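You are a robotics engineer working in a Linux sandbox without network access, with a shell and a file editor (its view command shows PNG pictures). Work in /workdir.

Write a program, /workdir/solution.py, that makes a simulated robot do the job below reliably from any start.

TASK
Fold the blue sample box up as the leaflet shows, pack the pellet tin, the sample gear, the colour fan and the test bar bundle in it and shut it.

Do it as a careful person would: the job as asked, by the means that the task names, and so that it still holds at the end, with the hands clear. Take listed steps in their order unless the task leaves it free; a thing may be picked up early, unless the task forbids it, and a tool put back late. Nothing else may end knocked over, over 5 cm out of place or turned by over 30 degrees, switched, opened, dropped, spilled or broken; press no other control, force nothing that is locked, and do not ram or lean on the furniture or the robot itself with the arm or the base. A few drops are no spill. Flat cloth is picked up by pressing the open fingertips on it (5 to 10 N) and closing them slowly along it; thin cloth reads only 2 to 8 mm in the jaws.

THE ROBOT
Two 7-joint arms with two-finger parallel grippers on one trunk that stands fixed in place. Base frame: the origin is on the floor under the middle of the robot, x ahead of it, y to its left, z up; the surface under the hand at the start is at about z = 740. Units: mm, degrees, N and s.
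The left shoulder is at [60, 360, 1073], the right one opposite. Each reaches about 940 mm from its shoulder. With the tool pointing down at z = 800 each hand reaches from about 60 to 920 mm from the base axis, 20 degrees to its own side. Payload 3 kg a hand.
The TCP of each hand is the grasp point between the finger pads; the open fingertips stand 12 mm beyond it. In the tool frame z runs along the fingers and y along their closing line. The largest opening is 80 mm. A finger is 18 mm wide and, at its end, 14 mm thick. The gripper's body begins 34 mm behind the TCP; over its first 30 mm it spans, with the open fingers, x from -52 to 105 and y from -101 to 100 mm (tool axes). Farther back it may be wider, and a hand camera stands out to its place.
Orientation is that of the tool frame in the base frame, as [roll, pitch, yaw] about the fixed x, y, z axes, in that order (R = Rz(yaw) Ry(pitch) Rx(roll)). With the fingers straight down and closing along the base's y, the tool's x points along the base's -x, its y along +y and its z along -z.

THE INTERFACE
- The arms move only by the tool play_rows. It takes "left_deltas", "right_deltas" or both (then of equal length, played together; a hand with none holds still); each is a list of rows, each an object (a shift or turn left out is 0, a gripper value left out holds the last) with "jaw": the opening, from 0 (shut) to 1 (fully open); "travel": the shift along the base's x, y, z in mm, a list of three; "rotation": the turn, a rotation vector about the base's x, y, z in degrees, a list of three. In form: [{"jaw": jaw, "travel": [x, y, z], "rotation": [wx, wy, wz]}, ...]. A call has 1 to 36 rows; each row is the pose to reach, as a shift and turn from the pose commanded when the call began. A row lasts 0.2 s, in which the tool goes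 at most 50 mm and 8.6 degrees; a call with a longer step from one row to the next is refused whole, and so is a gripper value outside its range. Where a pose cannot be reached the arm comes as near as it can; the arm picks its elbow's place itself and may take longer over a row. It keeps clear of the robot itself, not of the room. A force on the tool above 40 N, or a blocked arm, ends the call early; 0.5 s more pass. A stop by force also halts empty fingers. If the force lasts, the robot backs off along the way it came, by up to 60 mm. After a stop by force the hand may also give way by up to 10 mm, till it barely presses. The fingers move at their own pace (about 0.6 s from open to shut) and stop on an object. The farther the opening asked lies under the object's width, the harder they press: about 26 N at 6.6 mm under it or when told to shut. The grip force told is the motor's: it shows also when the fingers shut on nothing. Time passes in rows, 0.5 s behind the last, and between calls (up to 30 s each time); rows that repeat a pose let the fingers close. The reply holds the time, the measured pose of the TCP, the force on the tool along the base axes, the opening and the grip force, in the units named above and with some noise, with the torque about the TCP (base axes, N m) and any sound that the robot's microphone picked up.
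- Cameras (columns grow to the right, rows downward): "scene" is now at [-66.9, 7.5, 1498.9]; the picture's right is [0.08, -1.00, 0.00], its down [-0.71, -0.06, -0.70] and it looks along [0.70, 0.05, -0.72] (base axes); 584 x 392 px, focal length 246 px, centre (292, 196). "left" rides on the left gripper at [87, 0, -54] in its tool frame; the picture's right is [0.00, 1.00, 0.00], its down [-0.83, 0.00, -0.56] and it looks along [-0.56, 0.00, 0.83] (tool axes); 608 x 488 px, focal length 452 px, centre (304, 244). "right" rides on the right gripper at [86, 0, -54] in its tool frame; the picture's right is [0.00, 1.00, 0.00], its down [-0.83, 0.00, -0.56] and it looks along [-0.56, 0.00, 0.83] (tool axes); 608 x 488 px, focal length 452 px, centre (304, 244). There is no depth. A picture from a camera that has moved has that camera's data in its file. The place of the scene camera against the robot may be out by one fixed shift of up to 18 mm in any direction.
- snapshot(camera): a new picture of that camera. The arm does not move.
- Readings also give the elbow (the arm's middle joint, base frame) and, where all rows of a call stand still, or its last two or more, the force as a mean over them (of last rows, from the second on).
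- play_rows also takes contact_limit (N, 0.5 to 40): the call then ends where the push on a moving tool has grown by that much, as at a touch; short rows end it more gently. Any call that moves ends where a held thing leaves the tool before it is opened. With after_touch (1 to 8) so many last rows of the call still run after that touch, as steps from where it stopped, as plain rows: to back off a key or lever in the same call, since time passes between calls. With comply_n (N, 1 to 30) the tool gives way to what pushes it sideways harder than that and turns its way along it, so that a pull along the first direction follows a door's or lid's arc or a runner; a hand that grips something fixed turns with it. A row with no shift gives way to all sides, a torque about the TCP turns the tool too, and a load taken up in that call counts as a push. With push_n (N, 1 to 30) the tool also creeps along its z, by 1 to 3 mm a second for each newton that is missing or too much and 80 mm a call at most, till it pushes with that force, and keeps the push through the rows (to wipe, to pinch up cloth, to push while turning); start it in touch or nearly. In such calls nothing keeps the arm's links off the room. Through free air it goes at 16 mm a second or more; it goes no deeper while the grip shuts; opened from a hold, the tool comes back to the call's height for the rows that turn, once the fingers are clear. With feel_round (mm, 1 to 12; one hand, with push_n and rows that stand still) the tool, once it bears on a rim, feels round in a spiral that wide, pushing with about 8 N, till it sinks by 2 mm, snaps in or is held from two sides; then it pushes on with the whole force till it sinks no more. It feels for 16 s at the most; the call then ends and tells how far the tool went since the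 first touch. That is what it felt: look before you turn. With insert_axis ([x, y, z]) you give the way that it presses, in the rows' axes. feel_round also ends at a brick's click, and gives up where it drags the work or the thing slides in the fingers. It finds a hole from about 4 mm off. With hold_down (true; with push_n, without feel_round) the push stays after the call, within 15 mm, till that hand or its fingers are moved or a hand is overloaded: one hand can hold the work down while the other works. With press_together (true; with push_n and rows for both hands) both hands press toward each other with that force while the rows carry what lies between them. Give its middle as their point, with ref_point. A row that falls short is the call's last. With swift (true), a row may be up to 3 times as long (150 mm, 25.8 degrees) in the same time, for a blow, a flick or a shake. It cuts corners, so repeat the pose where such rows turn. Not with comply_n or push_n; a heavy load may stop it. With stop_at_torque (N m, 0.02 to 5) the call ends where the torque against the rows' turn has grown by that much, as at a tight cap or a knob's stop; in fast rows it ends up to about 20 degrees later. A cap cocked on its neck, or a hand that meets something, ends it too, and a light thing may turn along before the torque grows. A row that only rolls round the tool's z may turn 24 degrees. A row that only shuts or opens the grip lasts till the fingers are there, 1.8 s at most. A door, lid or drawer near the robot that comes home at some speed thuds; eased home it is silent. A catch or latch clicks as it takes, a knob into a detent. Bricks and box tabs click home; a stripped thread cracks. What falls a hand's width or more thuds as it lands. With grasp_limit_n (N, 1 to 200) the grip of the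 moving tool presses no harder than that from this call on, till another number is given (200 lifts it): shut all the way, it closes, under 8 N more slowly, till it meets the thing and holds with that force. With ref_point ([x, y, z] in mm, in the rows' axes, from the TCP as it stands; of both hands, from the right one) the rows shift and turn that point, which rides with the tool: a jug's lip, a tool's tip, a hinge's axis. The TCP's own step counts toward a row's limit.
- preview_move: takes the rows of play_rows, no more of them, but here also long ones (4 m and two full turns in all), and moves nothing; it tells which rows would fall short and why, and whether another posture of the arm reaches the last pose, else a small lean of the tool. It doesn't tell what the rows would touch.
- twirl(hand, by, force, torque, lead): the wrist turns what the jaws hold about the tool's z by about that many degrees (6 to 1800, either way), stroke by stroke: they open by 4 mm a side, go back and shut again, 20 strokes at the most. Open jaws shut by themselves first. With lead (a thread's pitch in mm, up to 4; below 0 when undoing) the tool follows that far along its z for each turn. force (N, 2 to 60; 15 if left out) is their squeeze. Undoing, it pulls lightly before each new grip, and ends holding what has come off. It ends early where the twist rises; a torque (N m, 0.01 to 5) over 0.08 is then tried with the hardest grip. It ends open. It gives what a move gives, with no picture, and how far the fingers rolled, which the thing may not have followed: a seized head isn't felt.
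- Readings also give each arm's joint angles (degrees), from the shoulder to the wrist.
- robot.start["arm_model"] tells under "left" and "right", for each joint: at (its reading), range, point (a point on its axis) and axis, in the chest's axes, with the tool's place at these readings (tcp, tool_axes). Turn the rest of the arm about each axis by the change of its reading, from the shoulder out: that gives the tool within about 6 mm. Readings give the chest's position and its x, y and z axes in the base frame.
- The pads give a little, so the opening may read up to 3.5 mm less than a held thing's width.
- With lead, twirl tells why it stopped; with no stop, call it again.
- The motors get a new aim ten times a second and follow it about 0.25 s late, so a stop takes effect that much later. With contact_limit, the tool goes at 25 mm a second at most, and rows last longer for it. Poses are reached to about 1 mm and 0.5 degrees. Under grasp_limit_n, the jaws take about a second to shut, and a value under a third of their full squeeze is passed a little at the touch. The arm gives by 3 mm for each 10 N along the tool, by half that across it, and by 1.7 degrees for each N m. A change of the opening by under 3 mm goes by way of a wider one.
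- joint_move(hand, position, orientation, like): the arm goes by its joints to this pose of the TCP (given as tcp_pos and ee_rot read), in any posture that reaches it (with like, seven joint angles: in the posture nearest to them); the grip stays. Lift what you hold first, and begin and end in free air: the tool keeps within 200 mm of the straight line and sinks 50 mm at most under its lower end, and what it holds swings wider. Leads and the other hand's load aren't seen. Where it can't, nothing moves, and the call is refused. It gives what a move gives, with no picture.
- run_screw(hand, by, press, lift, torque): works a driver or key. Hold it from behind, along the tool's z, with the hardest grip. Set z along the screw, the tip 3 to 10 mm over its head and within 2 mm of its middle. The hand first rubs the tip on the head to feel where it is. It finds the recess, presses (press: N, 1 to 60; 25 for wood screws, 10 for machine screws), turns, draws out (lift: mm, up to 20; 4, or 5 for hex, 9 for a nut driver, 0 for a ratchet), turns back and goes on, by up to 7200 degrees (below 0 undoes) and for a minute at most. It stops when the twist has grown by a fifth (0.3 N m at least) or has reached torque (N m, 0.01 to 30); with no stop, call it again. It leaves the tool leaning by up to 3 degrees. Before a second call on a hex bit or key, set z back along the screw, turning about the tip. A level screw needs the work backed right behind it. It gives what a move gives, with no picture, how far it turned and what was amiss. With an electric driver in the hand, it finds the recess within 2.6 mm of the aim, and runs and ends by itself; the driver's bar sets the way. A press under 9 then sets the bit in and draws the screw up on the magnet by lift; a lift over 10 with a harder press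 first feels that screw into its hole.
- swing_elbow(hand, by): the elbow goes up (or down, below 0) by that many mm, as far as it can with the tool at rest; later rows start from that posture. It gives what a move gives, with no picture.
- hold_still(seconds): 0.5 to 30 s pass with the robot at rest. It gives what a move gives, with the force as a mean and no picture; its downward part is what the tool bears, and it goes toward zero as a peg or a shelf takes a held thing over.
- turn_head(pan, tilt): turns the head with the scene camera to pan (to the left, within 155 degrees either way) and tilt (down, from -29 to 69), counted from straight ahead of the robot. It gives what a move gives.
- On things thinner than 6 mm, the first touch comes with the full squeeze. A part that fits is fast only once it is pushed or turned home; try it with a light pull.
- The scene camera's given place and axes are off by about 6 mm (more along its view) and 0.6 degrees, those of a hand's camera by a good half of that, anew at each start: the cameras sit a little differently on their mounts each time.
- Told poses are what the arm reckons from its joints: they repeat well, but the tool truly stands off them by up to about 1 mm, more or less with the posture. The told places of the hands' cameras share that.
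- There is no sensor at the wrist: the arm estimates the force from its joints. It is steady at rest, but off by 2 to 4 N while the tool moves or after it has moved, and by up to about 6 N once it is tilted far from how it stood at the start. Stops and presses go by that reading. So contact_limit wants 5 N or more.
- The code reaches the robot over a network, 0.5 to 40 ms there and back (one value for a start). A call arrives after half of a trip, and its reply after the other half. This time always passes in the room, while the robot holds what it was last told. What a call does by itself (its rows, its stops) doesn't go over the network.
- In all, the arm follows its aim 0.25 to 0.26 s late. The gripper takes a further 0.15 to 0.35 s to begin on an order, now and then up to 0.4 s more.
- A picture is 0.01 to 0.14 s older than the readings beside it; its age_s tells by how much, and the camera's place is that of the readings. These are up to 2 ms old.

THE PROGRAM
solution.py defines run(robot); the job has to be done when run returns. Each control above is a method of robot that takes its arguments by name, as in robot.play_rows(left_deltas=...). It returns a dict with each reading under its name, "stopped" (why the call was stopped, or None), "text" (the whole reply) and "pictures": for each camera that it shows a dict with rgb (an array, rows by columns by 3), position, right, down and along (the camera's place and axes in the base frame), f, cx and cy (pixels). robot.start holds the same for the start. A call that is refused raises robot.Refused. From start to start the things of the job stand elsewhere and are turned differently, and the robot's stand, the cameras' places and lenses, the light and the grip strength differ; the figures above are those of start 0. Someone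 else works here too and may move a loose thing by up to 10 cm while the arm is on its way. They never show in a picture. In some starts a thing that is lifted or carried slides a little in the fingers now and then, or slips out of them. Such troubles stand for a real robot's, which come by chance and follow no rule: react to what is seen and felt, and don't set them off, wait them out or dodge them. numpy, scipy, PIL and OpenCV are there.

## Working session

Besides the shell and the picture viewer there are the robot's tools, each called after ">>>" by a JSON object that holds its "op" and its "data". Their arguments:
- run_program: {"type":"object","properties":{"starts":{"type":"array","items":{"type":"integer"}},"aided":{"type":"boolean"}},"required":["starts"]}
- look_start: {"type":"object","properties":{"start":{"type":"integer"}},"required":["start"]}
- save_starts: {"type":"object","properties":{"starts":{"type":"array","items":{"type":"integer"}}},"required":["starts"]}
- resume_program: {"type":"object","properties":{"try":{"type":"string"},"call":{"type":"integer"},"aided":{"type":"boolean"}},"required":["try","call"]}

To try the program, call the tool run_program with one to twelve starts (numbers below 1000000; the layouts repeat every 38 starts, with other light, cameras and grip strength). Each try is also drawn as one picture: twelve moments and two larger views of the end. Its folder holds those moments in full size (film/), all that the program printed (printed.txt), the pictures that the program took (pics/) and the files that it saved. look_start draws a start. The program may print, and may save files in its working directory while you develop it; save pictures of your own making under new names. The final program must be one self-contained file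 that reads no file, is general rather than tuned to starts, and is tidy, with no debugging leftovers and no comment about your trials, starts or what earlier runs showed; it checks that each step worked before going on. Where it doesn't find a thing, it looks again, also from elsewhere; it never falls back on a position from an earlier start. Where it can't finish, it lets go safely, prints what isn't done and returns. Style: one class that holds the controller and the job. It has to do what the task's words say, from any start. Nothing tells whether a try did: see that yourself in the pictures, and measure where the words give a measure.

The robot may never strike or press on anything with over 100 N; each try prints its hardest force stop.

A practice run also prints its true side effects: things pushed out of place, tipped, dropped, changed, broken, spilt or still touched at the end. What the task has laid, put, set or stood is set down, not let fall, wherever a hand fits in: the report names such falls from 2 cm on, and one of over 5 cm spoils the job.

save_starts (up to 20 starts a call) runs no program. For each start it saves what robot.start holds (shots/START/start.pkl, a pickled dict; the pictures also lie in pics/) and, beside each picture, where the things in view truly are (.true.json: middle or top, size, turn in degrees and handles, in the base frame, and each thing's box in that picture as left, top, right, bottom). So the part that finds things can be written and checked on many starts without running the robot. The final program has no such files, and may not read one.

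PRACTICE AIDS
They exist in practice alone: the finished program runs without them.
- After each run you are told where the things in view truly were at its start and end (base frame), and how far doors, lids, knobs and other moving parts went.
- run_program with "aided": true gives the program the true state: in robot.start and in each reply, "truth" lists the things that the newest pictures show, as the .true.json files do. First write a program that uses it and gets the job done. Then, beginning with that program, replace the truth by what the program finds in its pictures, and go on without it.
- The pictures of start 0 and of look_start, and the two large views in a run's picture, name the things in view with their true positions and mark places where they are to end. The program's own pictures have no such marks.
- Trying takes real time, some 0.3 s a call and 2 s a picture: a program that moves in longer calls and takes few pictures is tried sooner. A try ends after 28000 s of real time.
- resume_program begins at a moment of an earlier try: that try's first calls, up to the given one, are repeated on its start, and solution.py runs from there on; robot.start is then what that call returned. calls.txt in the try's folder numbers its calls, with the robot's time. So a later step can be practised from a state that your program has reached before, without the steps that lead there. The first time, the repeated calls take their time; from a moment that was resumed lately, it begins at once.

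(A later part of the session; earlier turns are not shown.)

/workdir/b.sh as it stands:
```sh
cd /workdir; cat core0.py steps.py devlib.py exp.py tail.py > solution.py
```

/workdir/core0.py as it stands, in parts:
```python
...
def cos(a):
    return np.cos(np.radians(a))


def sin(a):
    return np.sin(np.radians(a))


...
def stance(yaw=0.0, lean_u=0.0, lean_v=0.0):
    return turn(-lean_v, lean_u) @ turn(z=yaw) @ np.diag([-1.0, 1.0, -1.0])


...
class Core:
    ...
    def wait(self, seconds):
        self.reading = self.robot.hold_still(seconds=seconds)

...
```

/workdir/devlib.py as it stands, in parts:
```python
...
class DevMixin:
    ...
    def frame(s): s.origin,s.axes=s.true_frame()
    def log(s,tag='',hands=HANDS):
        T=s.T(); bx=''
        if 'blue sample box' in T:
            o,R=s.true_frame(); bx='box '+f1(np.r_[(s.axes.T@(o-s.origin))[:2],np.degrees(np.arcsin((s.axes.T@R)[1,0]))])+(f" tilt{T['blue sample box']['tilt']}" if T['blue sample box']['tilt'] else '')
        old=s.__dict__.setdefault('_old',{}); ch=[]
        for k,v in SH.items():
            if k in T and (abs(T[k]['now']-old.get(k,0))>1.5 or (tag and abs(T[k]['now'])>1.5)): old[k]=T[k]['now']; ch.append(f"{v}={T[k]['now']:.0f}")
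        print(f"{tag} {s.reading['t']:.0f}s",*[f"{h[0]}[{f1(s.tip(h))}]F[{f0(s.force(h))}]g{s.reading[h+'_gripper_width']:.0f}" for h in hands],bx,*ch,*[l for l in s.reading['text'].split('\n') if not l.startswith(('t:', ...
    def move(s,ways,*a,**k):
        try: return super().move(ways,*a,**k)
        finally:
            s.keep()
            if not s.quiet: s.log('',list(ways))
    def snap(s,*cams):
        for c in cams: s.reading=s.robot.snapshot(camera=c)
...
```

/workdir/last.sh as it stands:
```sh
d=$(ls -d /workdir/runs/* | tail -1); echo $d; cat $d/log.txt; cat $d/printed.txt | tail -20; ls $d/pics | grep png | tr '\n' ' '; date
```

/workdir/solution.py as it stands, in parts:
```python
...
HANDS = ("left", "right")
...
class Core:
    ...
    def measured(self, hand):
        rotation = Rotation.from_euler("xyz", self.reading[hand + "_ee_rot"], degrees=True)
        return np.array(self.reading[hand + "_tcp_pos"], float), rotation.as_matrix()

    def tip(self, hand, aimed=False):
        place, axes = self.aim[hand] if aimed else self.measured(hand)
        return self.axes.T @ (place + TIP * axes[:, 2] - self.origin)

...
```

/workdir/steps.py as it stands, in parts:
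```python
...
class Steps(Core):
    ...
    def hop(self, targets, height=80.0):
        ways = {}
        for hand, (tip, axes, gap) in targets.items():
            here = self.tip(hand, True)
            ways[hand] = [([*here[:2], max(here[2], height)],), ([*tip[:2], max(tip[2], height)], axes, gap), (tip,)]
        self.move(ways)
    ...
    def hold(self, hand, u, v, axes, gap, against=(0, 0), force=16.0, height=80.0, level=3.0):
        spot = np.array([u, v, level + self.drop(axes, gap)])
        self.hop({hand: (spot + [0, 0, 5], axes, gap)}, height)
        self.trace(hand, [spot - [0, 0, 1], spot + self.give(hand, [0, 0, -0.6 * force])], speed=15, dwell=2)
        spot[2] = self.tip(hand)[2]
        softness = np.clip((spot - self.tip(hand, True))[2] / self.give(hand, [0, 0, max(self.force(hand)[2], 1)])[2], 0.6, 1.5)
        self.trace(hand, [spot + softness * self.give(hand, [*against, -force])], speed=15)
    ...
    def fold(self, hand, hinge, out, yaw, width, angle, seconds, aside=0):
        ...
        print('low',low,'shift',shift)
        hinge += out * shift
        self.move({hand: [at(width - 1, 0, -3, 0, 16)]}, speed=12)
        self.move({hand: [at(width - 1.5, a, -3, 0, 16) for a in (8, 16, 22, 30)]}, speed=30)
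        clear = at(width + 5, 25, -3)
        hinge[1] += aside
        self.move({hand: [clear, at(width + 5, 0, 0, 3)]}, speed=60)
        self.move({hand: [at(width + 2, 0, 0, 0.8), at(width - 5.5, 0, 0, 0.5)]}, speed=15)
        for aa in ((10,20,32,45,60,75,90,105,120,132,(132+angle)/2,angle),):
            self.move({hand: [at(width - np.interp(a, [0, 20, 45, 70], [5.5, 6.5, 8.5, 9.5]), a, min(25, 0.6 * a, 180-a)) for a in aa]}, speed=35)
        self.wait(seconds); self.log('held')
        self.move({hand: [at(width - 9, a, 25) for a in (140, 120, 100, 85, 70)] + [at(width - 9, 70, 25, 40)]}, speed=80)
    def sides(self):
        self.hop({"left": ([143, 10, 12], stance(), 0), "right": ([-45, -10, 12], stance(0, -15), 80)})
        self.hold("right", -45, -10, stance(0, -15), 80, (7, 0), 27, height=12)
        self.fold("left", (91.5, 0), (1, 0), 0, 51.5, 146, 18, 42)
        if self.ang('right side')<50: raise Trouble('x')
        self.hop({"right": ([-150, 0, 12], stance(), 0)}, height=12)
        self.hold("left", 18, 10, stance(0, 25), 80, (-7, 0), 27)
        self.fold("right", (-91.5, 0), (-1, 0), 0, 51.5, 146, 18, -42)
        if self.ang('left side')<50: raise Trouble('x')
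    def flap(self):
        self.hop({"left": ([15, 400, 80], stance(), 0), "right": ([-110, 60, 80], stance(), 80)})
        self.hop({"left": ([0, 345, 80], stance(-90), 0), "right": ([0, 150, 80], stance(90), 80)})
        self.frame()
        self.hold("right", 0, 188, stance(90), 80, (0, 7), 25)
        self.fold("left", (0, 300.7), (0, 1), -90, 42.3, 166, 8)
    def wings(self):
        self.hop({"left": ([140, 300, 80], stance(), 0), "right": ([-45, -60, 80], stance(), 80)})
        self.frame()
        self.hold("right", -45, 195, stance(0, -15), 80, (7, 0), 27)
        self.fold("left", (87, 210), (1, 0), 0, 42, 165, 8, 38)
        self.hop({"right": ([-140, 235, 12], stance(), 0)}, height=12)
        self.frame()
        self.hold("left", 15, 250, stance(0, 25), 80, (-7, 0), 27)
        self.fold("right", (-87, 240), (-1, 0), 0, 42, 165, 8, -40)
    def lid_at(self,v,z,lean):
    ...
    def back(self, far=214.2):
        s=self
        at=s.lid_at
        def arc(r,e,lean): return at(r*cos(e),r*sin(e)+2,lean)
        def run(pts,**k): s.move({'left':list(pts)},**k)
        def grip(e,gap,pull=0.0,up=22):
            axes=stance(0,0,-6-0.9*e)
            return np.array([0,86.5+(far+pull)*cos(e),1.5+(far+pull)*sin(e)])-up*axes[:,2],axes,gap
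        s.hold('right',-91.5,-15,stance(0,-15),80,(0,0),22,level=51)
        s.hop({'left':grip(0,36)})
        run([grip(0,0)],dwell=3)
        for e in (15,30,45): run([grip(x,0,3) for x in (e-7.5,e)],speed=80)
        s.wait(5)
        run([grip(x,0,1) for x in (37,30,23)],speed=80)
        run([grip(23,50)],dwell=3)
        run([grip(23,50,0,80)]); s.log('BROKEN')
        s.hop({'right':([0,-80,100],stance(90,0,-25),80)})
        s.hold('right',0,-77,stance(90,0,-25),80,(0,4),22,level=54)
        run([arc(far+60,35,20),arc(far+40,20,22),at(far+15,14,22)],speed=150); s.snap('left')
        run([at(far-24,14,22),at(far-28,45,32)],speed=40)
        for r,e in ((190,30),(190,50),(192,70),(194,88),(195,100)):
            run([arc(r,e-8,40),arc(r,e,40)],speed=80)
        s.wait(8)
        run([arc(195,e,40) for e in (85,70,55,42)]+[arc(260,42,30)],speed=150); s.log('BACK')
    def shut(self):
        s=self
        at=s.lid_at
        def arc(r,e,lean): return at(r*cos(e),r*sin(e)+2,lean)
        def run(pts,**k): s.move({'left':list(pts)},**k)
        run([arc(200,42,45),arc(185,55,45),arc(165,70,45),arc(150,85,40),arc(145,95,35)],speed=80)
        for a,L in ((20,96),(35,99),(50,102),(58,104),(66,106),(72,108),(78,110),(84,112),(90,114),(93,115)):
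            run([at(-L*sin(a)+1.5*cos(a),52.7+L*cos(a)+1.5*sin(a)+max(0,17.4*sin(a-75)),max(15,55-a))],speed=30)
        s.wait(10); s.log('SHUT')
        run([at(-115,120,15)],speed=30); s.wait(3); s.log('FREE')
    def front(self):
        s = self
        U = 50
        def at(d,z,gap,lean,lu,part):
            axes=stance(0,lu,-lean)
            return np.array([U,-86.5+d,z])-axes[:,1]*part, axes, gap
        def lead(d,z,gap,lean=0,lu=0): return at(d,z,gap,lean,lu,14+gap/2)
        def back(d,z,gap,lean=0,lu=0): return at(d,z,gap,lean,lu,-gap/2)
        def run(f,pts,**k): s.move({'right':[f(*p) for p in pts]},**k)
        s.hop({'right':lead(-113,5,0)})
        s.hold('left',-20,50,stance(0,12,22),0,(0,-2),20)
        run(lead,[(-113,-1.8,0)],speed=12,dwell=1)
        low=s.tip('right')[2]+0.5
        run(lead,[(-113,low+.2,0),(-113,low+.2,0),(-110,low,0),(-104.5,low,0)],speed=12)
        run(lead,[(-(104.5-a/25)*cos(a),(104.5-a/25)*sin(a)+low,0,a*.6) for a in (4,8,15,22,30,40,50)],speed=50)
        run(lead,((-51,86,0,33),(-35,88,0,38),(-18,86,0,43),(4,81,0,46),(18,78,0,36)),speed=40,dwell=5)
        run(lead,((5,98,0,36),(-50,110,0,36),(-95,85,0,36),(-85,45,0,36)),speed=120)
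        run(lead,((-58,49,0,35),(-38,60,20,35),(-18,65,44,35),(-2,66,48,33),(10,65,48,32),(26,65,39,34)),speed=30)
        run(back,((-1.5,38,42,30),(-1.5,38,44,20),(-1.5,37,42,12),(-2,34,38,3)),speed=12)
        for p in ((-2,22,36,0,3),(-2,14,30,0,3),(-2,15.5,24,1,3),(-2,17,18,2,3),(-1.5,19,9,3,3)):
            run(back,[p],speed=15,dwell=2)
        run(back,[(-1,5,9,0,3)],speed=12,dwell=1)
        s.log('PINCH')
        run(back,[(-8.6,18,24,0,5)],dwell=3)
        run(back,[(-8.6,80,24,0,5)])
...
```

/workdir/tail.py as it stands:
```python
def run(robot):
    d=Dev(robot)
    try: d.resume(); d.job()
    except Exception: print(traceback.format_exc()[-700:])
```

```bash
cd /workdir && ls runs | tail -8 && cat runs/043_start12/log.txt && cat runs/039_start12/log.txt && ls pics | head -50 && cat shots/0/pics/000_scene.true.json | head -150
```

```text
036_start12
037_start12
038_start12
039_start12
040_start12
041_start12
042_start12
043_start12
state from /workdir/runs/041_start12/state.pkl 348.5
 354s l[0.8,81.8,141.8]F[-2,1,0]g0 box 0.1,-0.0,-0.1 LS=89 RS=89 LBE=89 RBE=89 FW=90 WT=83 BW=80 LID=24 FL=89 LW=93 RW=95
 358s l[0.2,0.2,98.2]F[-2,2,2]g0 box -0.1,0.0,-0.0 BW=90 LID=64
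 359s r[0.2,-89.8,57.6]F[-2,-1,1]g80 box -0.0,0.0,0.0
 360s l[0.9,-6.6,85.1]F[-3,2,7]g0 box 0.8,-1.5,0.1 LID=71
 361s r[-0.1,-79.4,60.5]F[-1,-3,0]g80 box 0.5,-1.4,-0.2 FL=106
 362s l[0.9,-9.5,78.5]F[-1,-0,3]g0 box 0.9,-2.2,-0.3 LID=75 FL=109
 363s l[0.3,-11.5,73.5]F[-2,-1,3]g0 box 0.8,-2.4,-0.3 LID=78 FL=114
 364s r[-0.1,-130.5,70.2]F[-0,-0,1]g80 box 0.3,-3.2,-0.2 FL=98
 365s l[0.1,-16.2,66.3]F[-2,-1,2]g0 box 0.2,-6.2,-0.3 LID=83
 367s l[0.7,-18.9,56.8]F[-2,-0,3]g0 box 0.9,-7.5,-0.4 LID=89
 368s l[0.7,-19.9,52.5]F[-2,2,3]g0 box 0.8,-8.5,-0.3 LID=92
SHUT 378s l[0.7,-20.0,52.4]F[-2,2,3]g0 r[0.0,-130.3,70.1]F[-0,-1,0]g80 box 0.8,-8.5,-0.3 LS=90 RS=90 LBE=90 RBE=90 FW=90 WT=83 BW=90 LID=92 FL=98 LW=93 RW=95
 382s l[0.9,-19.8,146.9]F[-3,0,-0]g0 box 1.0,-16.8,-0.6 BW=80 LID=58
FREE 386s l[0.7,-19.9,146.7]F[-2,-0,-0]g0 r[0.0,-130.3,70.1]F[-1,-0,1]g80 box 1.0,-16.8,-0.6 LS=90 RS=90 LBE=89 RBE=89 FW=90 WT=83 BW=80 LID=58 FL=98 LW=93 RW=95
state from /workdir/runs/038_start12/state.pkl 326.9
 328s r[-0.0,-85.0,62.9]F[-1,-1,1]g80 box -0.5,0.2,0.0 LS=89 RS=89 LBE=84 WT=83 IW=96 BW=35 LID=12 FL=98 LW=93 RW=95
 330s r[-1.1,-86.5,54.0]F[-1,-2,4]g80 box -0.5,0.2,0.0
 331s r[-1.1,-86.3,53.8]F[-3,-4,16]g80 box -0.5,0.2,0.0
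 335s l[-0.2,81.5,141.8]F[-1,1,1]g0 box -0.4,0.2,0.1 LBE=89 BW=79 LID=25
 336s l[-0.2,62.9,138.6]F[-2,2,1]g0 box -0.4,0.1,0.0 BW=87
 338s l[0.2,39.3,131.7]F[-2,3,2]g0 box -0.3,0.1,-0.1 tilt1 BW=90 LID=34
 339s l[0.3,18.1,117.7]F[-1,2,1]g0 box -0.3,0.1,-0.0 tilt1 LID=49
 340s l[0.3,7.3,106.7]F[-3,0,3]g0 box -0.4,0.1,-0.0 LID=58
 342s l[-0.0,-0.7,95.1]F[-2,0,3]g0 box -0.3,0.1,-0.0 LID=65
 343s l[0.0,-7.7,85.2]F[-4,-0,2]g0 box -0.3,0.1,-0.1 LID=72
 344s l[0.1,-12.2,75.5]F[-2,1,1]g0 box -0.3,0.1,-0.0 LID=78
 345s l[0.2,-16.7,66.7]F[-1,0,0]g0 box -0.3,0.1,-0.0 LID=83
!!handgap 14
 346s l[0.4,-18.8,56.7]F[-1,2,1]g0 box -0.3,0.1,-0.0 LID=89
!!handgap 14
 346s l[-0.0,-19.7,52.0]F[-0,2,4]g0 box -0.3,0.1,0.0 LID=92
SHUT 357s l[-0.0,-19.7,52.0]F[0,2,4]g0 r[-0.9,-86.0,53.5]F[-1,-3,15]g80 box -0.3,0.1,0.0 LS=90 RS=90 LBE=90 WT=83 IW=96 BW=90 LID=92 FL=98 LW=93 RW=95
 360s l[-0.3,-20.0,117.7]F[-3,-0,2]g0 box -0.3,0.9,-0.0 BW=84 LID=67
FREE 363s l[-0.1,-20.0,117.6]F[-3,-0,2]g0 r[-0.9,-86.0,53.4]F[-2,-2,16]g80 box -0.3,0.9,-0.0 LS=90 RS=90 LBE=89 WT=83 IW=96 BW=84 LID=67 FL=98 LW=93 RW=95
all.png
m.png
o.png
{"time_s": 0.0, "things": [{"name": "blue sample box", "centre": [618.0, 35.0, 741.0], "size": [183.0, 173.0, 3.0], "yaw": 16.0, "tilt": 0, "foot_top_z": [740.0, 743.0], "box": [276, 185, 327, 223]}, {"name": "pellet tin", "centre": [589.0, -271.0, 749.0], "size": [48.0, 48.0, 19.0], "yaw": -36.0, "tilt": 0, "foot_top_z": [740.0, 759.0], "box": [371, 205, 384, 217]}, {"name": "blue sample box inside", "top": [617.0, 37.0, 743.0], "size": [156.0, 136.0], "yaw": 16.0}, {"name": "sample gear", "centre": [726.0, -230.0, 748.0], "size": [47.0, 47.0, 16.0], "yaw": 174.0, "tilt": 0, "foot_top_z": [740.0, 756.0], "box": [356, 182, 368, 192]}, {"name": "colour fan", "centre": [639.0, 438.0,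 748.0], "size": [70.0, 34.0, 17.0], "yaw": -140.0, "tilt": 0, "foot_top_z": [740.0, 757.0], "box": [198, 185, 212, 200]}, {"name": "test bar bundle", "centre": [752.0, 361.0, 748.0], "size": [75.0, 18.0, 16.0], "yaw": -43.0, "tilt": 0, "foot_top_z": [740.0, 756.0], "box": [221, 170, 238, 182]}, {"name": "blue sample box lid", "centre": [558.0, 246.0, 741.0], "moves": "turns", "axis": [0.96, 0.27, 0.0], "pivot": [580.0, 168.0, 741.0], "now": 0.0, "shut_open": [90.0, 0.0], "box": [225, 193, 269, 232]}, {"name": "blue sample box inner wall", "centre": [664.0, -128.0, 741.0], "handles": [[669.0, -144.0, 741.0]], "moves": "turns", "axis": [-0.96, -0.27, 0.0], "pivot": [657.0, -103.0, 741.0], "now": 0.0, "shut_open": [90.0, 0.0], "box": [327, 182, 352, 214]}, {"name": "blue sample box wall top", "centre": [657.0, -100.0, 741.0], "moves": "turns", "axis": [-0.96, -0.27, 0.0], "pivot": [656.0, -97.0, 741.0], "now": -0.0, "shut_open": [90.0, 0.0], "box": [326, 183, 340, 214]}, {"name": "blue sample box left front ear", "centre": [536.0, -105.0, 741.0], "handles": [[552.0, -124.0, 741.0]], "moves": "turns", "axis": [-0.96, -0.27, 0.0], "pivot": [527.0, -77.0, 741.0], "now": -0.0, "shut_open": [90.0, 0.0], "box": [326, 214, 344, 226]}, {"name": "blue sample box lid flap", "centre": [530.0, 345.0, 741.0], "handles": [[526.0, 358.0, 741.0]], "moves": "turns", "axis": [0.96, 0.27, 0.0], "pivot": [536.0, 325.0, 741.0], "now": 0.0, "shut_open": [90.0, 0.0], "box": [214, 199, 225, 231]}, {"name": "blue sample box front wall", "centre": [649.0, -73.0, 741.0], "moves": "turns", "axis": [-0.96, -0.27, 0.0], "pivot": [642.0, -48.0, 741.0], "now": -0.0, "shut_open": [90.0, 0.0], "box": [315, 183, 340, 217]}, {"name": "blue sample box right lid wing", "centre": [660.0, 279.0, 741.0], "handles":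 [[671.0, 294.0, 741.0]], "moves": "turns", "axis": [0.27, -0.96, 0.0], "pivot": [642.0, 270.0, 741.0], "now": 0.0, "shut_open": [90.0, 0.0], "box": [227, 187, 262, 198]}, {"name": "blue sample box left lid wing", "centre": [454.0, 220.0, 741.0], "handles": [[436.0, 227.0, 741.0]], "moves": "turns", "axis": [-0.27, 0.96, 0.0], "pivot": [474.0, 223.0, 741.0], "now": 0.0, "shut_open": [90.0, 0.0], "box": [227, 225, 268, 240]}, {"name": "blue sample box back wall", "centre": [587.0, 143.0, 741.0], "moves": "turns", "axis": [0.96, 0.27, 0.0], "pivot": [594.0, 119.0, 741.0], "now": -0.0, "shut_open": [90.0, 0.0], "box": [263, 190, 283, 226]}, {"name": "blue sample box right back ear", "centre": [700.0, 175.0, 741.0], "handles": [[690.0, 195.0, 741.0]], "moves": "turns", "axis": [0.96, 0.27, 0.0], "pivot": [708.0, 148.0, 741.0], "now": 0.0, "shut_open": [90.0, 0.0], "box": [262, 183, 276, 192]}]}
```

```bash
cd /workdir && ls runs/043_start12 runs/043_start12/film runs/039_start12/pics; ls runs/*/pics | head -80; cat runs/043_start12/*.txt | tail -30
```

```text
runs/043_start12:
D.pkl
calls.txt
film
film.png
log.txt
printed.txt
solution.py
state.pkl

runs/043_start12/film:
00_344s.png
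01_344s.png
02_362s.png
03_362s.png
04_362s.png
05_362s.png
06_382s.png
07_382s.png
08_382s.png
09_382s.png
10_386s.png
11_386s.png
runs/002_start0/pics:
000_left.json
000_left.png
000_right.json
000_right.png
000_scene.json
000_scene.png
003_left.json
003_left.png
006_left.json
006_left.png
008_left.json
008_left.png
010_left.json
010_left.png
012_left.json
012_left.png
015_left.json
015_left.png
016_scene.json
016_scene.png
018_left.json
018_left.png
020_left.json
020_left.png
023_left.json
023_left.png
025_left.json
025_left.png

runs/003_start0/pics:
000_left.json
000_left.png
000_right.json
000_right.png
000_scene.json
000_scene.png
023_right.json
023_right.png
024_scene.json
024_scene.png
040_right.json
040_right.png
042_right.json
042_right.png
043_scene.json
043_scene.png

runs/004_start0/pics:
000_left.json
000_left.png
000_right.json
000_right.png
000_scene.json
000_scene.png
037_right.json
037_right.png
038_left.json
038_left.png
054_right.json
054_right.png
055_left.json
055_left.png
056_scene.json
056_scene.png

runs/005_start0/pics:
000_left.json
000_left.png
000_right.json
000_right.png
000_scene.json
000_scene.png
021_right.json
021_right.png
022_left.json
022_left.png
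023_scene.json
023_scene.png

162 348.5 s play_rows
163 354.2 s play_rows
164 357.8 s play_rows
165 358.7 s play_rows
166 360.1 s play_rows
167 361.4 s play_rows
168 362.4 s play_rows
169 363.3 s play_rows
170 364.3 s play_rows
171 365.4 s play_rows
172 366.6 s play_rows
173 367.5 s play_rows
174 378.1 s hold_still
175 382.0 s play_rows
176 385.6 s hold_still
state from /workdir/runs/041_start12/state.pkl 348.5
 354s l[0.8,81.8,141.8]F[-2,1,0]g0 box 0.1,-0.0,-0.1 LS=89 RS=89 LBE=89 RBE=89 FW=90 WT=83 BW=80 LID=24 FL=89 LW=93 RW=95
 358s l[0.2,0.2,98.2]F[-2,2,2]g0 box -0.1,0.0,-0.0 BW=90 LID=64
 359s r[0.2,-89.8,57.6]F[-2,-1,1]g80 box -0.0,0.0,0.0
 360s l[0.9,-6.6,85.1]F[-3,2,7]g0 box 0.8,-1.5,0.1 LID=71
 361s r[-0.1,-79.4,60.5]F[-1,-3,0]g80 box 0.5,-1.4,-0.2 FL=106
 362s l[0.9,-9.5,78.5]F[-1,-0,3]g0 box 0.9,-2.2,-0.3 LID=75 FL=109
 363s l[0.3,-11.5,73.5]F[-2,-1,3]g0 box 0.8,-2.4,-0.3 LID=78 FL=114
 364s r[-0.1,-130.5,70.2]F[-0,-0,1]g80 box 0.3,-3.2,-0.2 FL=98
 365s l[0.1,-16.2,66.3]F[-2,-1,2]g0 box 0.2,-6.2,-0.3 LID=83
 367s l[0.7,-18.9,56.8]F[-2,-0,3]g0 box 0.9,-7.5,-0.4 LID=89
 368s l[0.7,-19.9,52.5]F[-2,2,3]g0 box 0.8,-8.5,-0.3 LID=92
SHUT 378s l[0.7,-20.0,52.4]F[-2,2,3]g0 r[0.0,-130.3,70.1]F[-0,-1,0]g80 box 0.8,-8.5,-0.3 LS=90 RS=90 LBE=90 RBE=90 FW=90 WT=83 BW=90 LID=92 FL=98 LW=93 RW=95
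 382s l[0.9,-19.8,146.9]F[-3,0,-0]g0 box 1.0,-16.8,-0.6 BW=80 LID=58
FREE 386s l[0.7,-19.9,146.7]F[-2,-0,-0]g0 r[0.0,-130.3,70.1]F[-1,-0,1]g80 box 1.0,-16.8,-0.6 LS=90 RS=90 LBE=89 RBE=89 FW=90 WT=83 BW=80 LID=58 FL=98 LW=93 RW=95ls: cannot access 'runs/039_start12/pics': No such file or directory
```

View /workdir/start0/pics/000_scene.png

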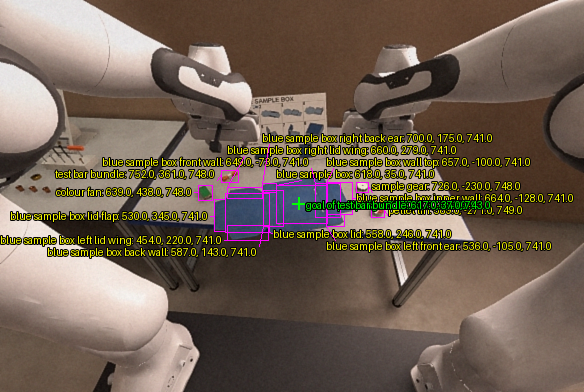

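```bash
cd /workdir && cat mont.py && python3 mont.py 3 180 0.7 runs/002_start0/pics/003_left.png runs/002_start0/pics/006_left.png runs/002_start0/pics/008_left.png runs/002_start0/pics/010_left.png runs/002_start0/pics/012_left.png runs/002_start0/pics/015_left.png
```

```text
import sys
from PIL import Image, ImageDraw
def mont(fs,out,cols=3,rot=False,scale=1):
    ims=[Image.open(f).convert('RGB') for f in fs]
    if rot: ims=[i.rotate(180) if 'scene' not in f else i for i,f in zip(ims,fs)]
    ims=[i.resize((int(i.width*scale),int(i.height*scale)),Image.LANCZOS) for i in ims]
    w=max(i.width for i in ims);h=max(i.height for i in ims)
    cols=min(cols,len(ims))
    W=Image.new('RGB',(cols*w,((len(ims)+cols-1)//cols)*h))
    for k,i in enumerate(ims):
        ImageDraw.Draw(i).text((3,3),fs[k].split('/')[-1],fill=(255,255,0))
        W.paste(i,((k%cols)*w,(k//cols)*h))
    W.save(out)
if __name__=='__main__':
    mont(sys.argv[4:],'/workdir/pics/m.png',int(sys.argv[1]),int(sys.argv[2]),float(sys.argv[3]))
```

View /workdir/pics/m.png

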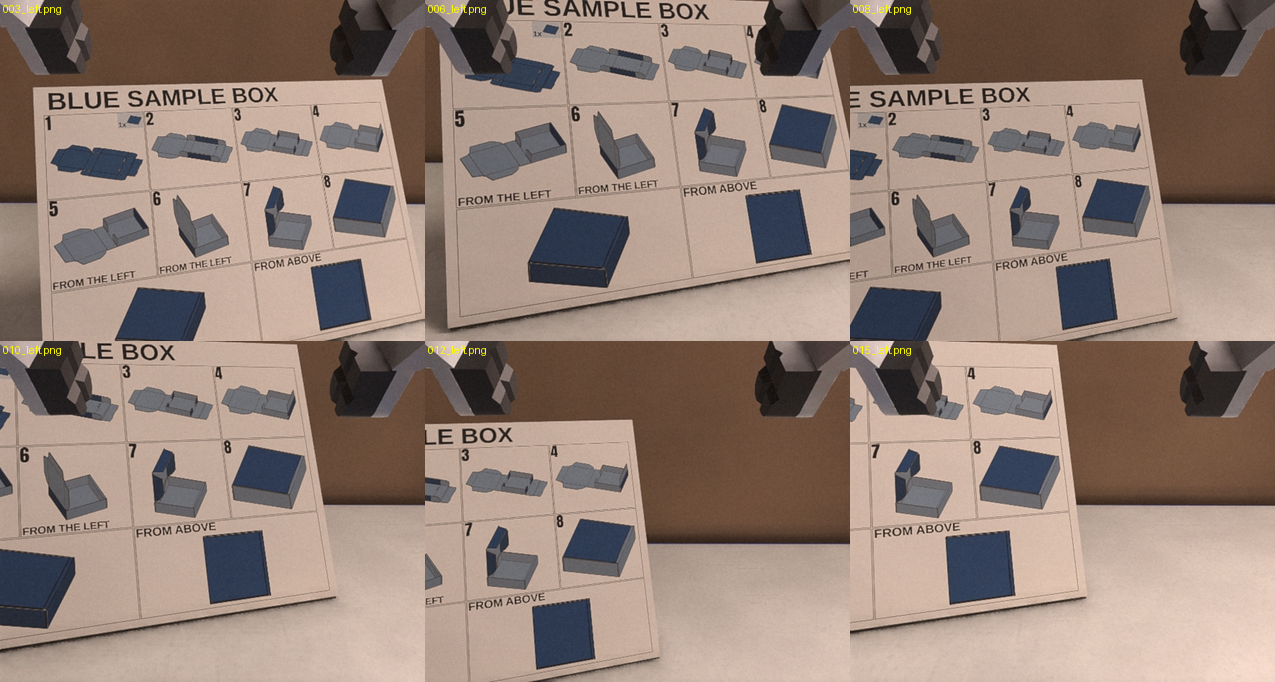

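```bash
cd /workdir && cat > exp.py <<'E'
class Dev(DevMixin,Steps):
    def job(s):
        s.frame()
        at=s.lid_at
        def arc(r,e,lean): return at(r*cos(e),r*sin(e)+2,lean)
        def run(pts,**k): s.move({'left':list(pts)},**k)
        run([arc(270,26,40),arc(165,26,45),arc(160,55,45),arc(155,70,45),arc(150,85,40),arc(145,95,35)],speed=80)
        def lid(a,L,back=0): return at(back-L*sin(a)+1.5*cos(a),52.7+L*cos(a)+1.5*sin(a)+max(0,17.4*sin(a-75)),max(15,55-a))
        run([lid(*p) for p in ((20,96),(35,99),(50,102),(58,104),(64,106))],speed=40)
        s.move({'right':[([0,-92,57],)]},speed=30)
        run([lid(73.5,107)],speed=20)
        s.frame()
        s.move({'right':[([0,-83.5,59],)]},speed=15)
        for p in ((76,108),(79,109)):
            run([lid(*p)],speed=20)
        s.move({'right':[([0,-130,70],)]})
        for p in ((84,112),(90,114),(93,115)):
            run([lid(*p)],speed=20)
        s.frame()
        s.hold('right',0,-60,stance(90,0,-35),80,(0,0),15,height=70,level=48)
        s.wait(10); s.log('SHUT')
        run([at(-115,150,15)],speed=60); s.wait(20); s.log('ONE')
        s.snap('left')
        s.move({'right':[([0,-60,90],),([0,-110,140],)]},speed=40); s.wait(3); s.log('FREE')
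E
./b.sh
```

```text
(no output)
```

>>> {"op": "resume_program", "data": {"try": "041_start12", "call": 162, "aided": true}}

```text
start 12: the program ran to its end; ended at 412 s after 20 calls; force stops 0; side effects: sb box lid is still touched; picture: runs/044_start12/film.png
truly, at the start (base frame, mm): blue sample box middle [558.0, 20.0, 741.0], turned 7.0 degrees; pellet tin middle [603.0, -330.0, 749.0], turned -19.0 degrees; blue sample box inside top [558.0, 22.0, 743.0], turned 7.0 degrees; sample gear middle [857.0, -206.0, 748.0], turned -154.0 degrees; colour fan middle [733.0, 462.0, 748.0], turned 65.0 degrees; test bar bundle middle [495.0, 426.0, 748.0], turned -66.0 degrees; blue sample box left lid wing middle [425.0, 228.0, 741.0], turned to 0.0 degrees (shut 90.0, open 0.0); blue sample box left front ear middle [456.0, -105.0, 741.0], turned to -0.0 degrees (shut 90.0, open 0.0); blue sample box inner wall middle [579.0, -148.0, 741.0], turned to -0.0 degrees (shut 90.0, open 0.0); blue sample box lid middle [532.0, 238.0, 741.0], turned to 0.0 degrees (shut 90.0, open 0.0); blue sample box lid flap middle [520.0, 340.0, 741.0], turned to 0.0 degrees (shut 90.0, open 0.0); blue sample box wall top middle [575.0, -120.0, 741.0], turned to -0.0 degrees (shut 90.0, open 0.0); blue sample box front wall middle [572.0, -91.0, 741.0], turned to -0.0 degrees (shut 90.0, open 0.0); blue sample box left back ear middle [429.0, 117.0, 741.0], turned to 0.0 degrees (shut 90.0, open 0.0); blue sample box back wall middle [545.0, 132.0, 741.0], turned to -0.0 degrees (shut 90.0, open 0.0); blue sample box right lid wing middle [637.0, 254.0, 741.0], turned to 0.0 degrees (shut 90.0, open 0.0)
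truly, at the end (base frame, mm): blue sample box middle [558.0, 11.0, 741.0], turned 10.0 degrees; pellet tin middle [603.0, -330.0, 749.0], turned -19.0 degrees; blue sample box inside top [557.0, 13.0, 743.0], turned 10.0 degrees; sample gear middle [857.0, -206.0, 748.0], turned -154.0 degrees; colour fan middle [733.0, 462.0, 748.0], turned 65.0 degrees; test bar bundle middle [495.0, 426.0, 748.0], turned -66.0 degrees; blue sample box lid flap middle [565.0, -33.0, 875.0], turned to 97.7 degrees (shut 90.0, open 0.0); blue sample box lid middle [553.0, 41.0, 843.0], turned to 59.8 degrees (shut 90.0, open 0.0); blue sample box wall top middle [572.0, -71.0, 793.0], turned to 82.6 degrees (shut 90.0, open 0.0); blue sample box right lid wing middle [639.0, 40.0, 829.0], turned to 94.6 degrees (shut 90.0, open 0.0); blue sample box left lid wing middle [470.0, 12.0, 829.0], turned to 92.4 degrees (shut 90.0, open 0.0); blue sample box front wall middle [572.0, -74.0, 767.0], turned to 89.5 degrees (shut 90.0, open 0.0); blue sample box inner wall middle [571.0, -67.0, 768.0], turned to 96.6 degrees (shut 90.0, open 0.0); blue sample box right side middle [648.0, 27.0, 767.0], turned to 89.5 degrees (shut 90.0, open 0.0); blue sample box left side middle [467.0, -4.0, 767.0], turned to 89.5 degrees (shut 90.0, open 0.0); blue sample box back wall middle [543.0, 100.0, 767.0], turned to 81.8 degrees (shut 90.0, open 0.0)
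truly, parts that move: blue sample box left lid wing turns from 90 (shut) to 0 (open) degrees: 0 at the start, 0 to 93 on the way, 92.4 at the end; blue sample box left front ear turns from 90 (shut) to 0 (open) degrees: -0 at the start, -0 to -0 on the way, -0 at the end; blue sample box inner wall turns from 90 (shut) to 0 (open) degrees: -0 at the start, -0 to 96.6 on the way, 96.6 at the end; blue sample box lid turns from 90 (shut) to 0 (open) degrees: 0 at the start, 0 to 92.3 on the way, 59.8 at the end; blue sample box lid flap turns from 90 (shut) to 0 (open) degrees: 0 at the start, 0 to 104.2 on the way, 97.7 at the end; blue sample box wall top turns from 90 (shut) to 0 (open) degrees: -0 at the start, -0 to 82.6 on the way, 82.6 at the end; blue sample box front wall turns from 90 (shut) to 0 (open) degrees: -0 at the start, -0 to 89.7 on the way, 89.5 at the end; blue sample box left back ear turns from 90 (shut) to 0 (open) degrees: 0 at the start, 0 to 90.1 on the way, 90 at the end
```

```bash
cd /workdir && ./last.sh
```

```text
/workdir/runs/044_start12
state from /workdir/runs/041_start12/state.pkl 348.5
 354s l[0.1,81.1,142.0]F[-2,1,0]g0 box -0.1,-0.0,0.0 LS=89 RS=89 LBE=89 RBE=89 FW=90 WT=83 BW=79 LID=26 FL=89 LW=93 RW=95
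 358s l[-0.0,0.3,98.0]F[-2,3,2]g0 box -0.0,0.0,0.0 BW=90 LID=64
 359s r[-0.3,-92.6,57.8]F[-1,-1,0]g80 box 0.1,-0.0,0.0
 360s l[0.1,-7.3,82.8]F[-2,-0,2]g0 box -0.2,-2.0,0.0 LID=72
 362s r[-0.1,-83.6,60.1]F[-1,-1,1]g80 box 0.0,-0.0,-0.2 FL=98
 363s l[-0.1,-9.2,78.5]F[-2,1,2]g0 box -0.2,-2.3,-0.3 LID=75 FL=102
 364s l[-0.0,-11.6,73.3]F[-2,-0,2]g0 box -0.4,-3.2,-0.3 LID=78 FL=104
 364s r[-0.0,-129.9,70.5]F[-1,-0,1]g80 box 0.5,-3.4,-0.4 FL=98
 366s l[0.9,-16.5,66.2]F[-1,1,2]g0 box 0.5,-6.5,-0.3 LID=83
 367s l[0.9,-18.5,56.7]F[-2,2,3]g0 box 0.6,-7.5,-0.4 LID=89
 368s l[0.8,-19.6,52.4]F[-3,2,4]g0 box 0.5,-8.5,-0.4 LID=92
!!handgap 3
 369s r[-0.6,-60.5,58.2]F[-1,-1,2]g80 box 0.1,-0.7,-0.0
!!handgap 3
 371s r[-0.2,-60.5,53.0]F[-1,1,9]g80 box 0.1,-0.7,-0.0
!!handgap 2
 372s r[-0.3,-60.6,52.9]F[1,1,14]g80 box 0.1,-0.7,-0.0
SHUT 382s l[0.1,-11.8,52.0]F[-2,-1,2]g0 r[-0.5,-60.7,52.6]F[1,1,14]g80 box -0.2,-0.8,-0.0 LS=90 RS=90 LBE=90 RBE=90 FW=90 WT=83 BW=90 LID=92 FL=100 LW=93 RW=95
!!handgap 12
 385s l[0.4,-20.1,147.1]F[-1,-2,0]g0 box -0.1,-0.8,-0.0
ONE 405s l[0.3,-20.0,147.6]F[-1,-2,0]g0 r[-0.8,-61.1,52.0]F[-0,0,15]g80 box -0.5,-0.8,0.2 LS=90 RS=90 LBE=90 RBE=90 FW=90 WT=83 BW=90 LID=92 FL=103 LW=92 RW=95
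 409s r[-0.4,-110.4,141.0]F[-1,-1,1]g80 box -0.4,-1.7,0.3 IW=97 BW=82 LID=60 FL=98
FREE 412s l[0.5,-20.1,147.5]F[-1,-2,0]g0 r[-0.3,-110.2,140.9]F[-1,-1,1]g80 box -0.4,-1.7,0.3 LS=90 RS=90 FW=90 WT=83 IW=97 BW=82 LID=60 FL=98 LW=92 RW=95
228_left.png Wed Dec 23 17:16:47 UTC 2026
```

```bash
cd /workdir
python3 - <<'E'
import re
s=open('/workdir/steps.py').read()
old=s[s.index("        for aa in ((10,20,32"):s.index("    def sides(self):")]
new='''        sweep = [a for a in (10, 20, 32, 45, 60, 75, 90, 105, 120, 132, 144, 156) if a < angle - 3] + [angle]
        self.move({hand: [at(width - np.interp(a, [0, 20, 45, 70], [5.5, 6.5, 8.5, 9.5]), a, min(25, 0.6 * a, 180-a)) for a in sweep]}, speed=35)
        self.wait(seconds); self.log('held')
        rest = 0.55 * angle - 15
        self.move({hand: [at(width - 9, a, 25) for a in np.linspace(angle - 20, rest, 5)] + [at(width - 9, rest, 25, 40)]}, speed=80)
'''
s=s.replace(old,new)
s=s.replace("def wings(self):","def wings(self, angle=165, seconds=8):").replace("42, 165, 8, 38","42, angle, seconds, 38").replace("42, 165, 8, -40","42, angle, seconds, -40").replace('self.hold("left", 15, 250','self.hold("left", 12, 250')
s=s.replace("def flap(self):","def flap(self, angle=166):").replace("42.3, 166, 8","42.3, angle, 8")
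s=s.replace("""        s.hop({'right':([0,-80,100],stance(90,0,-25),80)})
        s.hold('right',0,-77,stance(90,0,-25),80,(0,4),22,level=54)""","""        s.hop({'right':([0,-85,100],stance(90,0,-35),80)})
        s.frame()
        s.hold('right',0,-85,stance(90,0,-35),80,(0,4),18,level=50)""")
s=s.replace("""        for r,e in ((190,30),(190,50),(192,70),(194,88),(195,100)):
            run([arc(r,e-8,40),arc(r,e,40)],speed=80)
        s.wait(8)
        run([arc(195,e,40) for e in (85,70,55,42)]+[arc(260,42,30)],speed=150); s.log('BACK')""","""        for r,e in ((190,30),(180,50),(165,70),(152,88),(145,97)):
            run([arc(r,e-8,42),arc(r,e,42)],speed=80)
        s.wait(8)
        run([arc(160,e,45) for e in (85,70,55,42,28)]+[arc(270,26,40)],speed=150); s.log('BACK')""")
old=s[s.index("        run([arc(200,42,45)"):s.index("    def front(self):")]
new='''        run([arc(270,26,40),arc(165,26,45),arc(160,55,45),arc(155,70,45),arc(150,85,40),arc(145,95,35)],speed=80)
        def lid(a,L,back=0): return at(back-L*sin(a)+1.5*cos(a),52.7+L*cos(a)+1.5*sin(a)+max(0,17.4*sin(a-75)),max(15,55-a))
        for p in ((20,96),(35,99),(50,102),(58,104),(66,106),(72,108),(78,110),(84,112),(90,114),(93,115)):
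            run([lid(*p)],speed=30)
        s.wait(15); s.log('SHUT')
        run([lid(84,112),lid(70,108),at(-105,120,15)],speed=20); s.wait(3); s.log('FREE')
        s.wait(30); s.log('FREE')
'''
s=s.replace(old,new)
open('/workdir/steps.py','w').write(s)
E
cat > exp.py <<'E'
class Dev(DevMixin,Steps):
    def job(s):
        s.frame()
        s.move({'left':[(s.tip('left',True)+[0,0,70],)]},dwell=2)
        for h in HANDS: s.aim[h]=s.measured(h)
        s.quiet=True
        s.wings(110,4); s.log('WINGS')
        s.flap(); s.log('FLAP')
        s.frame()
        s.quiet=False
        s.back()
        s.shut()
E
cat runs/035_start12/solution.py | tail -22; ./b.sh
```

```text
        if s.reading['t']<1: return
        P=np.r_[s.reading['left_tcp_pos'],s.reading['right_tcp_pos']]
        for f in sorted(glob.glob('/workdir/runs/*/state.pkl'))[::-1]:
            for t,p,st in pickle.load(open(f,'rb'))[::-1]:
                if abs(t-s.reading['t'])<1.5 and np.abs(p-P).max()<1.5:
                    s.__dict__.update(pickle.loads(st)); print('state from',f,t); s.quiet=False; return
        print('no state: resync')
        s.move({h:[(s.tip(h,True)+[0,0,12],)] for h in HANDS},dwell=2)
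        for h in HANDS: s.aim[h]=s.measured(h)
class Dev(DevMixin,Steps):
    def job(s):
        s.move({'left':[(s.tip('left')+[0,0,80],)]},dwell=1)
        for h in HANDS: s.aim[h]=s.measured(h)
        s.move({'left':[([0,230,250],stance(0,25))]}); s.snap('left')
        s.frame(); s.quiet=True
        s.wings(); s.log('WINGS')
        s.flap(); s.log('FLAP'); s.quiet=False
        s.frame(); s.back()
def run(robot):
    d=Dev(robot)
    try: d.resume(); d.job()
    except Exception: print(traceback.format_exc()[-700:])
```

```bash
cd /workdir && cat > exp.py <<'E'
class Dev(DevMixin,Steps):
    def job(s):
        s.move({'left':[(s.tip('left')+[0,0,80],)]},dwell=1)
        for h in HANDS: s.aim[h]=s.measured(h)
        s.move({'left':[([0,230,250],stance(0,25))]}); s.snap('left')
        s.frame(); s.quiet=True
        s.wings(110,4); s.log('WINGS')
        s.flap(); s.log('FLAP')
        s.frame()
        s.quiet=False
        s.back()
        s.shut()
E
./b.sh
```

```text
(no output)
```

>>> {"op": "resume_program", "data": {"try": "032_start12", "call": 74, "aided": true}}

```text
start 12: the program ran to its end; ended at 329 s after 86 calls; force stops 1, the hardest at 44 N; side effects: sb box front is still touched; sb box roll is still touched; sb box lid is still touched; picture: runs/045_start12/film.png
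truly, at the start (base frame, mm): blue sample box middle [558.0, 20.0, 741.0], turned 7.0 degrees; pellet tin middle [603.0, -330.0, 749.0], turned -19.0 degrees; blue sample box inside top [558.0, 22.0, 743.0], turned 7.0 degrees; sample gear middle [857.0, -206.0, 748.0], turned -154.0 degrees; colour fan middle [733.0, 462.0, 748.0], turned 65.0 degrees; test bar bundle middle [495.0, 426.0, 748.0], turned -66.0 degrees; blue sample box left lid wing middle [425.0, 228.0, 741.0], turned to 0.0 degrees (shut 90.0, open 0.0); blue sample box left front ear middle [456.0, -105.0, 741.0], turned to -0.0 degrees (shut 90.0, open 0.0); blue sample box inner wall middle [579.0, -148.0, 741.0], turned to -0.0 degrees (shut 90.0, open 0.0); blue sample box lid middle [532.0, 238.0, 741.0], turned to 0.0 degrees (shut 90.0, open 0.0); blue sample box lid flap middle [520.0, 340.0, 741.0], turned to 0.0 degrees (shut 90.0, open 0.0); blue sample box wall top middle [575.0, -120.0, 741.0], turned to -0.0 degrees (shut 90.0, open 0.0); blue sample box front wall middle [572.0, -91.0, 741.0], turned to -0.0 degrees (shut 90.0, open 0.0); blue sample box left back ear middle [429.0, 117.0, 741.0], turned to 0.0 degrees (shut 90.0, open 0.0); blue sample box back wall middle [545.0, 132.0, 741.0], turned to -0.0 degrees (shut 90.0, open 0.0); blue sample box right lid wing middle [637.0, 254.0, 741.0], turned to 0.0 degrees (shut 90.0, open 0.0)
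truly, at the end (base frame, mm): blue sample box middle [556.0, 23.0, 741.0], turned 9.0 degrees; pellet tin middle [603.0, -330.0, 749.0], turned -19.0 degrees; colour fan middle [733.0, 462.0, 748.0], turned 65.0 degrees; test bar bundle middle [495.0, 426.0, 748.0], turned -66.0 degrees; blue sample box wall top middle [569.0, -59.0, 793.0], turned to 82.7 degrees (shut 90.0, open 0.0); blue sample box front wall middle [569.0, -63.0, 767.0], turned to 90.0 degrees (shut 90.0, open 0.0); blue sample box inner wall middle [568.0, -55.0, 768.0], turned to 96.5 degrees (shut 90.0, open 0.0); blue sample box lid flap middle [564.0, -27.0, 798.0], turned to 98.1 degrees (shut 90.0, open 0.0); blue sample box lid middle [551.0, 53.0, 803.0], turned to 106.2 degrees (shut 90.0, open 0.0); blue sample box left side middle [465.0, 9.0, 767.0], turned to 88.9 degrees (shut 90.0, open 0.0); blue sample box left lid wing middle [447.0, 35.0, 811.0], turned to -23.7 degrees (shut 90.0, open 0.0); blue sample box back wall middle [540.0, 120.0, 764.0], turned to 62.4 degrees (shut 90.0, open 0.0); leaflet middle [912.0, 139.0, 873.0], turned -93.0 degrees
truly, parts that move: blue sample box left lid wing turns from 90 (shut) to 0 (open) degrees: 0 at the start, -32.4 to 103.2 on the way, -23.7 at the end; blue sample box left front ear turns from 90 (shut) to 0 (open) degrees: -0 at the start, -0 to -0 on the way, -0 at the end; blue sample box inner wall turns from 90 (shut) to 0 (open) degrees: -0 at the start, -0 to 96.5 on the way, 96.5 at the end; blue sample box lid turns from 90 (shut) to 0 (open) degrees: 0 at the start, -0.2 to 109 on the way, 106.2 at the end; blue sample box lid flap turns from 90 (shut) to 0 (open) degrees: 0 at the start, 0 to 165 on the way, 98.1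 at the end; blue sample box wall top turns from 90 (shut) to 0 (open) degrees: -0 at the start, -0 to 83 on the way, 82.7 at the end; blue sample box front wall turns from 90 (shut) to 0 (open) degrees: -0 at the start, -0 to 90.3 on the way, 90 at the end; blue sample box left back ear turns from 90 (shut) to 0 (open) degrees: 0 at the start, 0 to 83.5 on the way, 80.8 at the end
```

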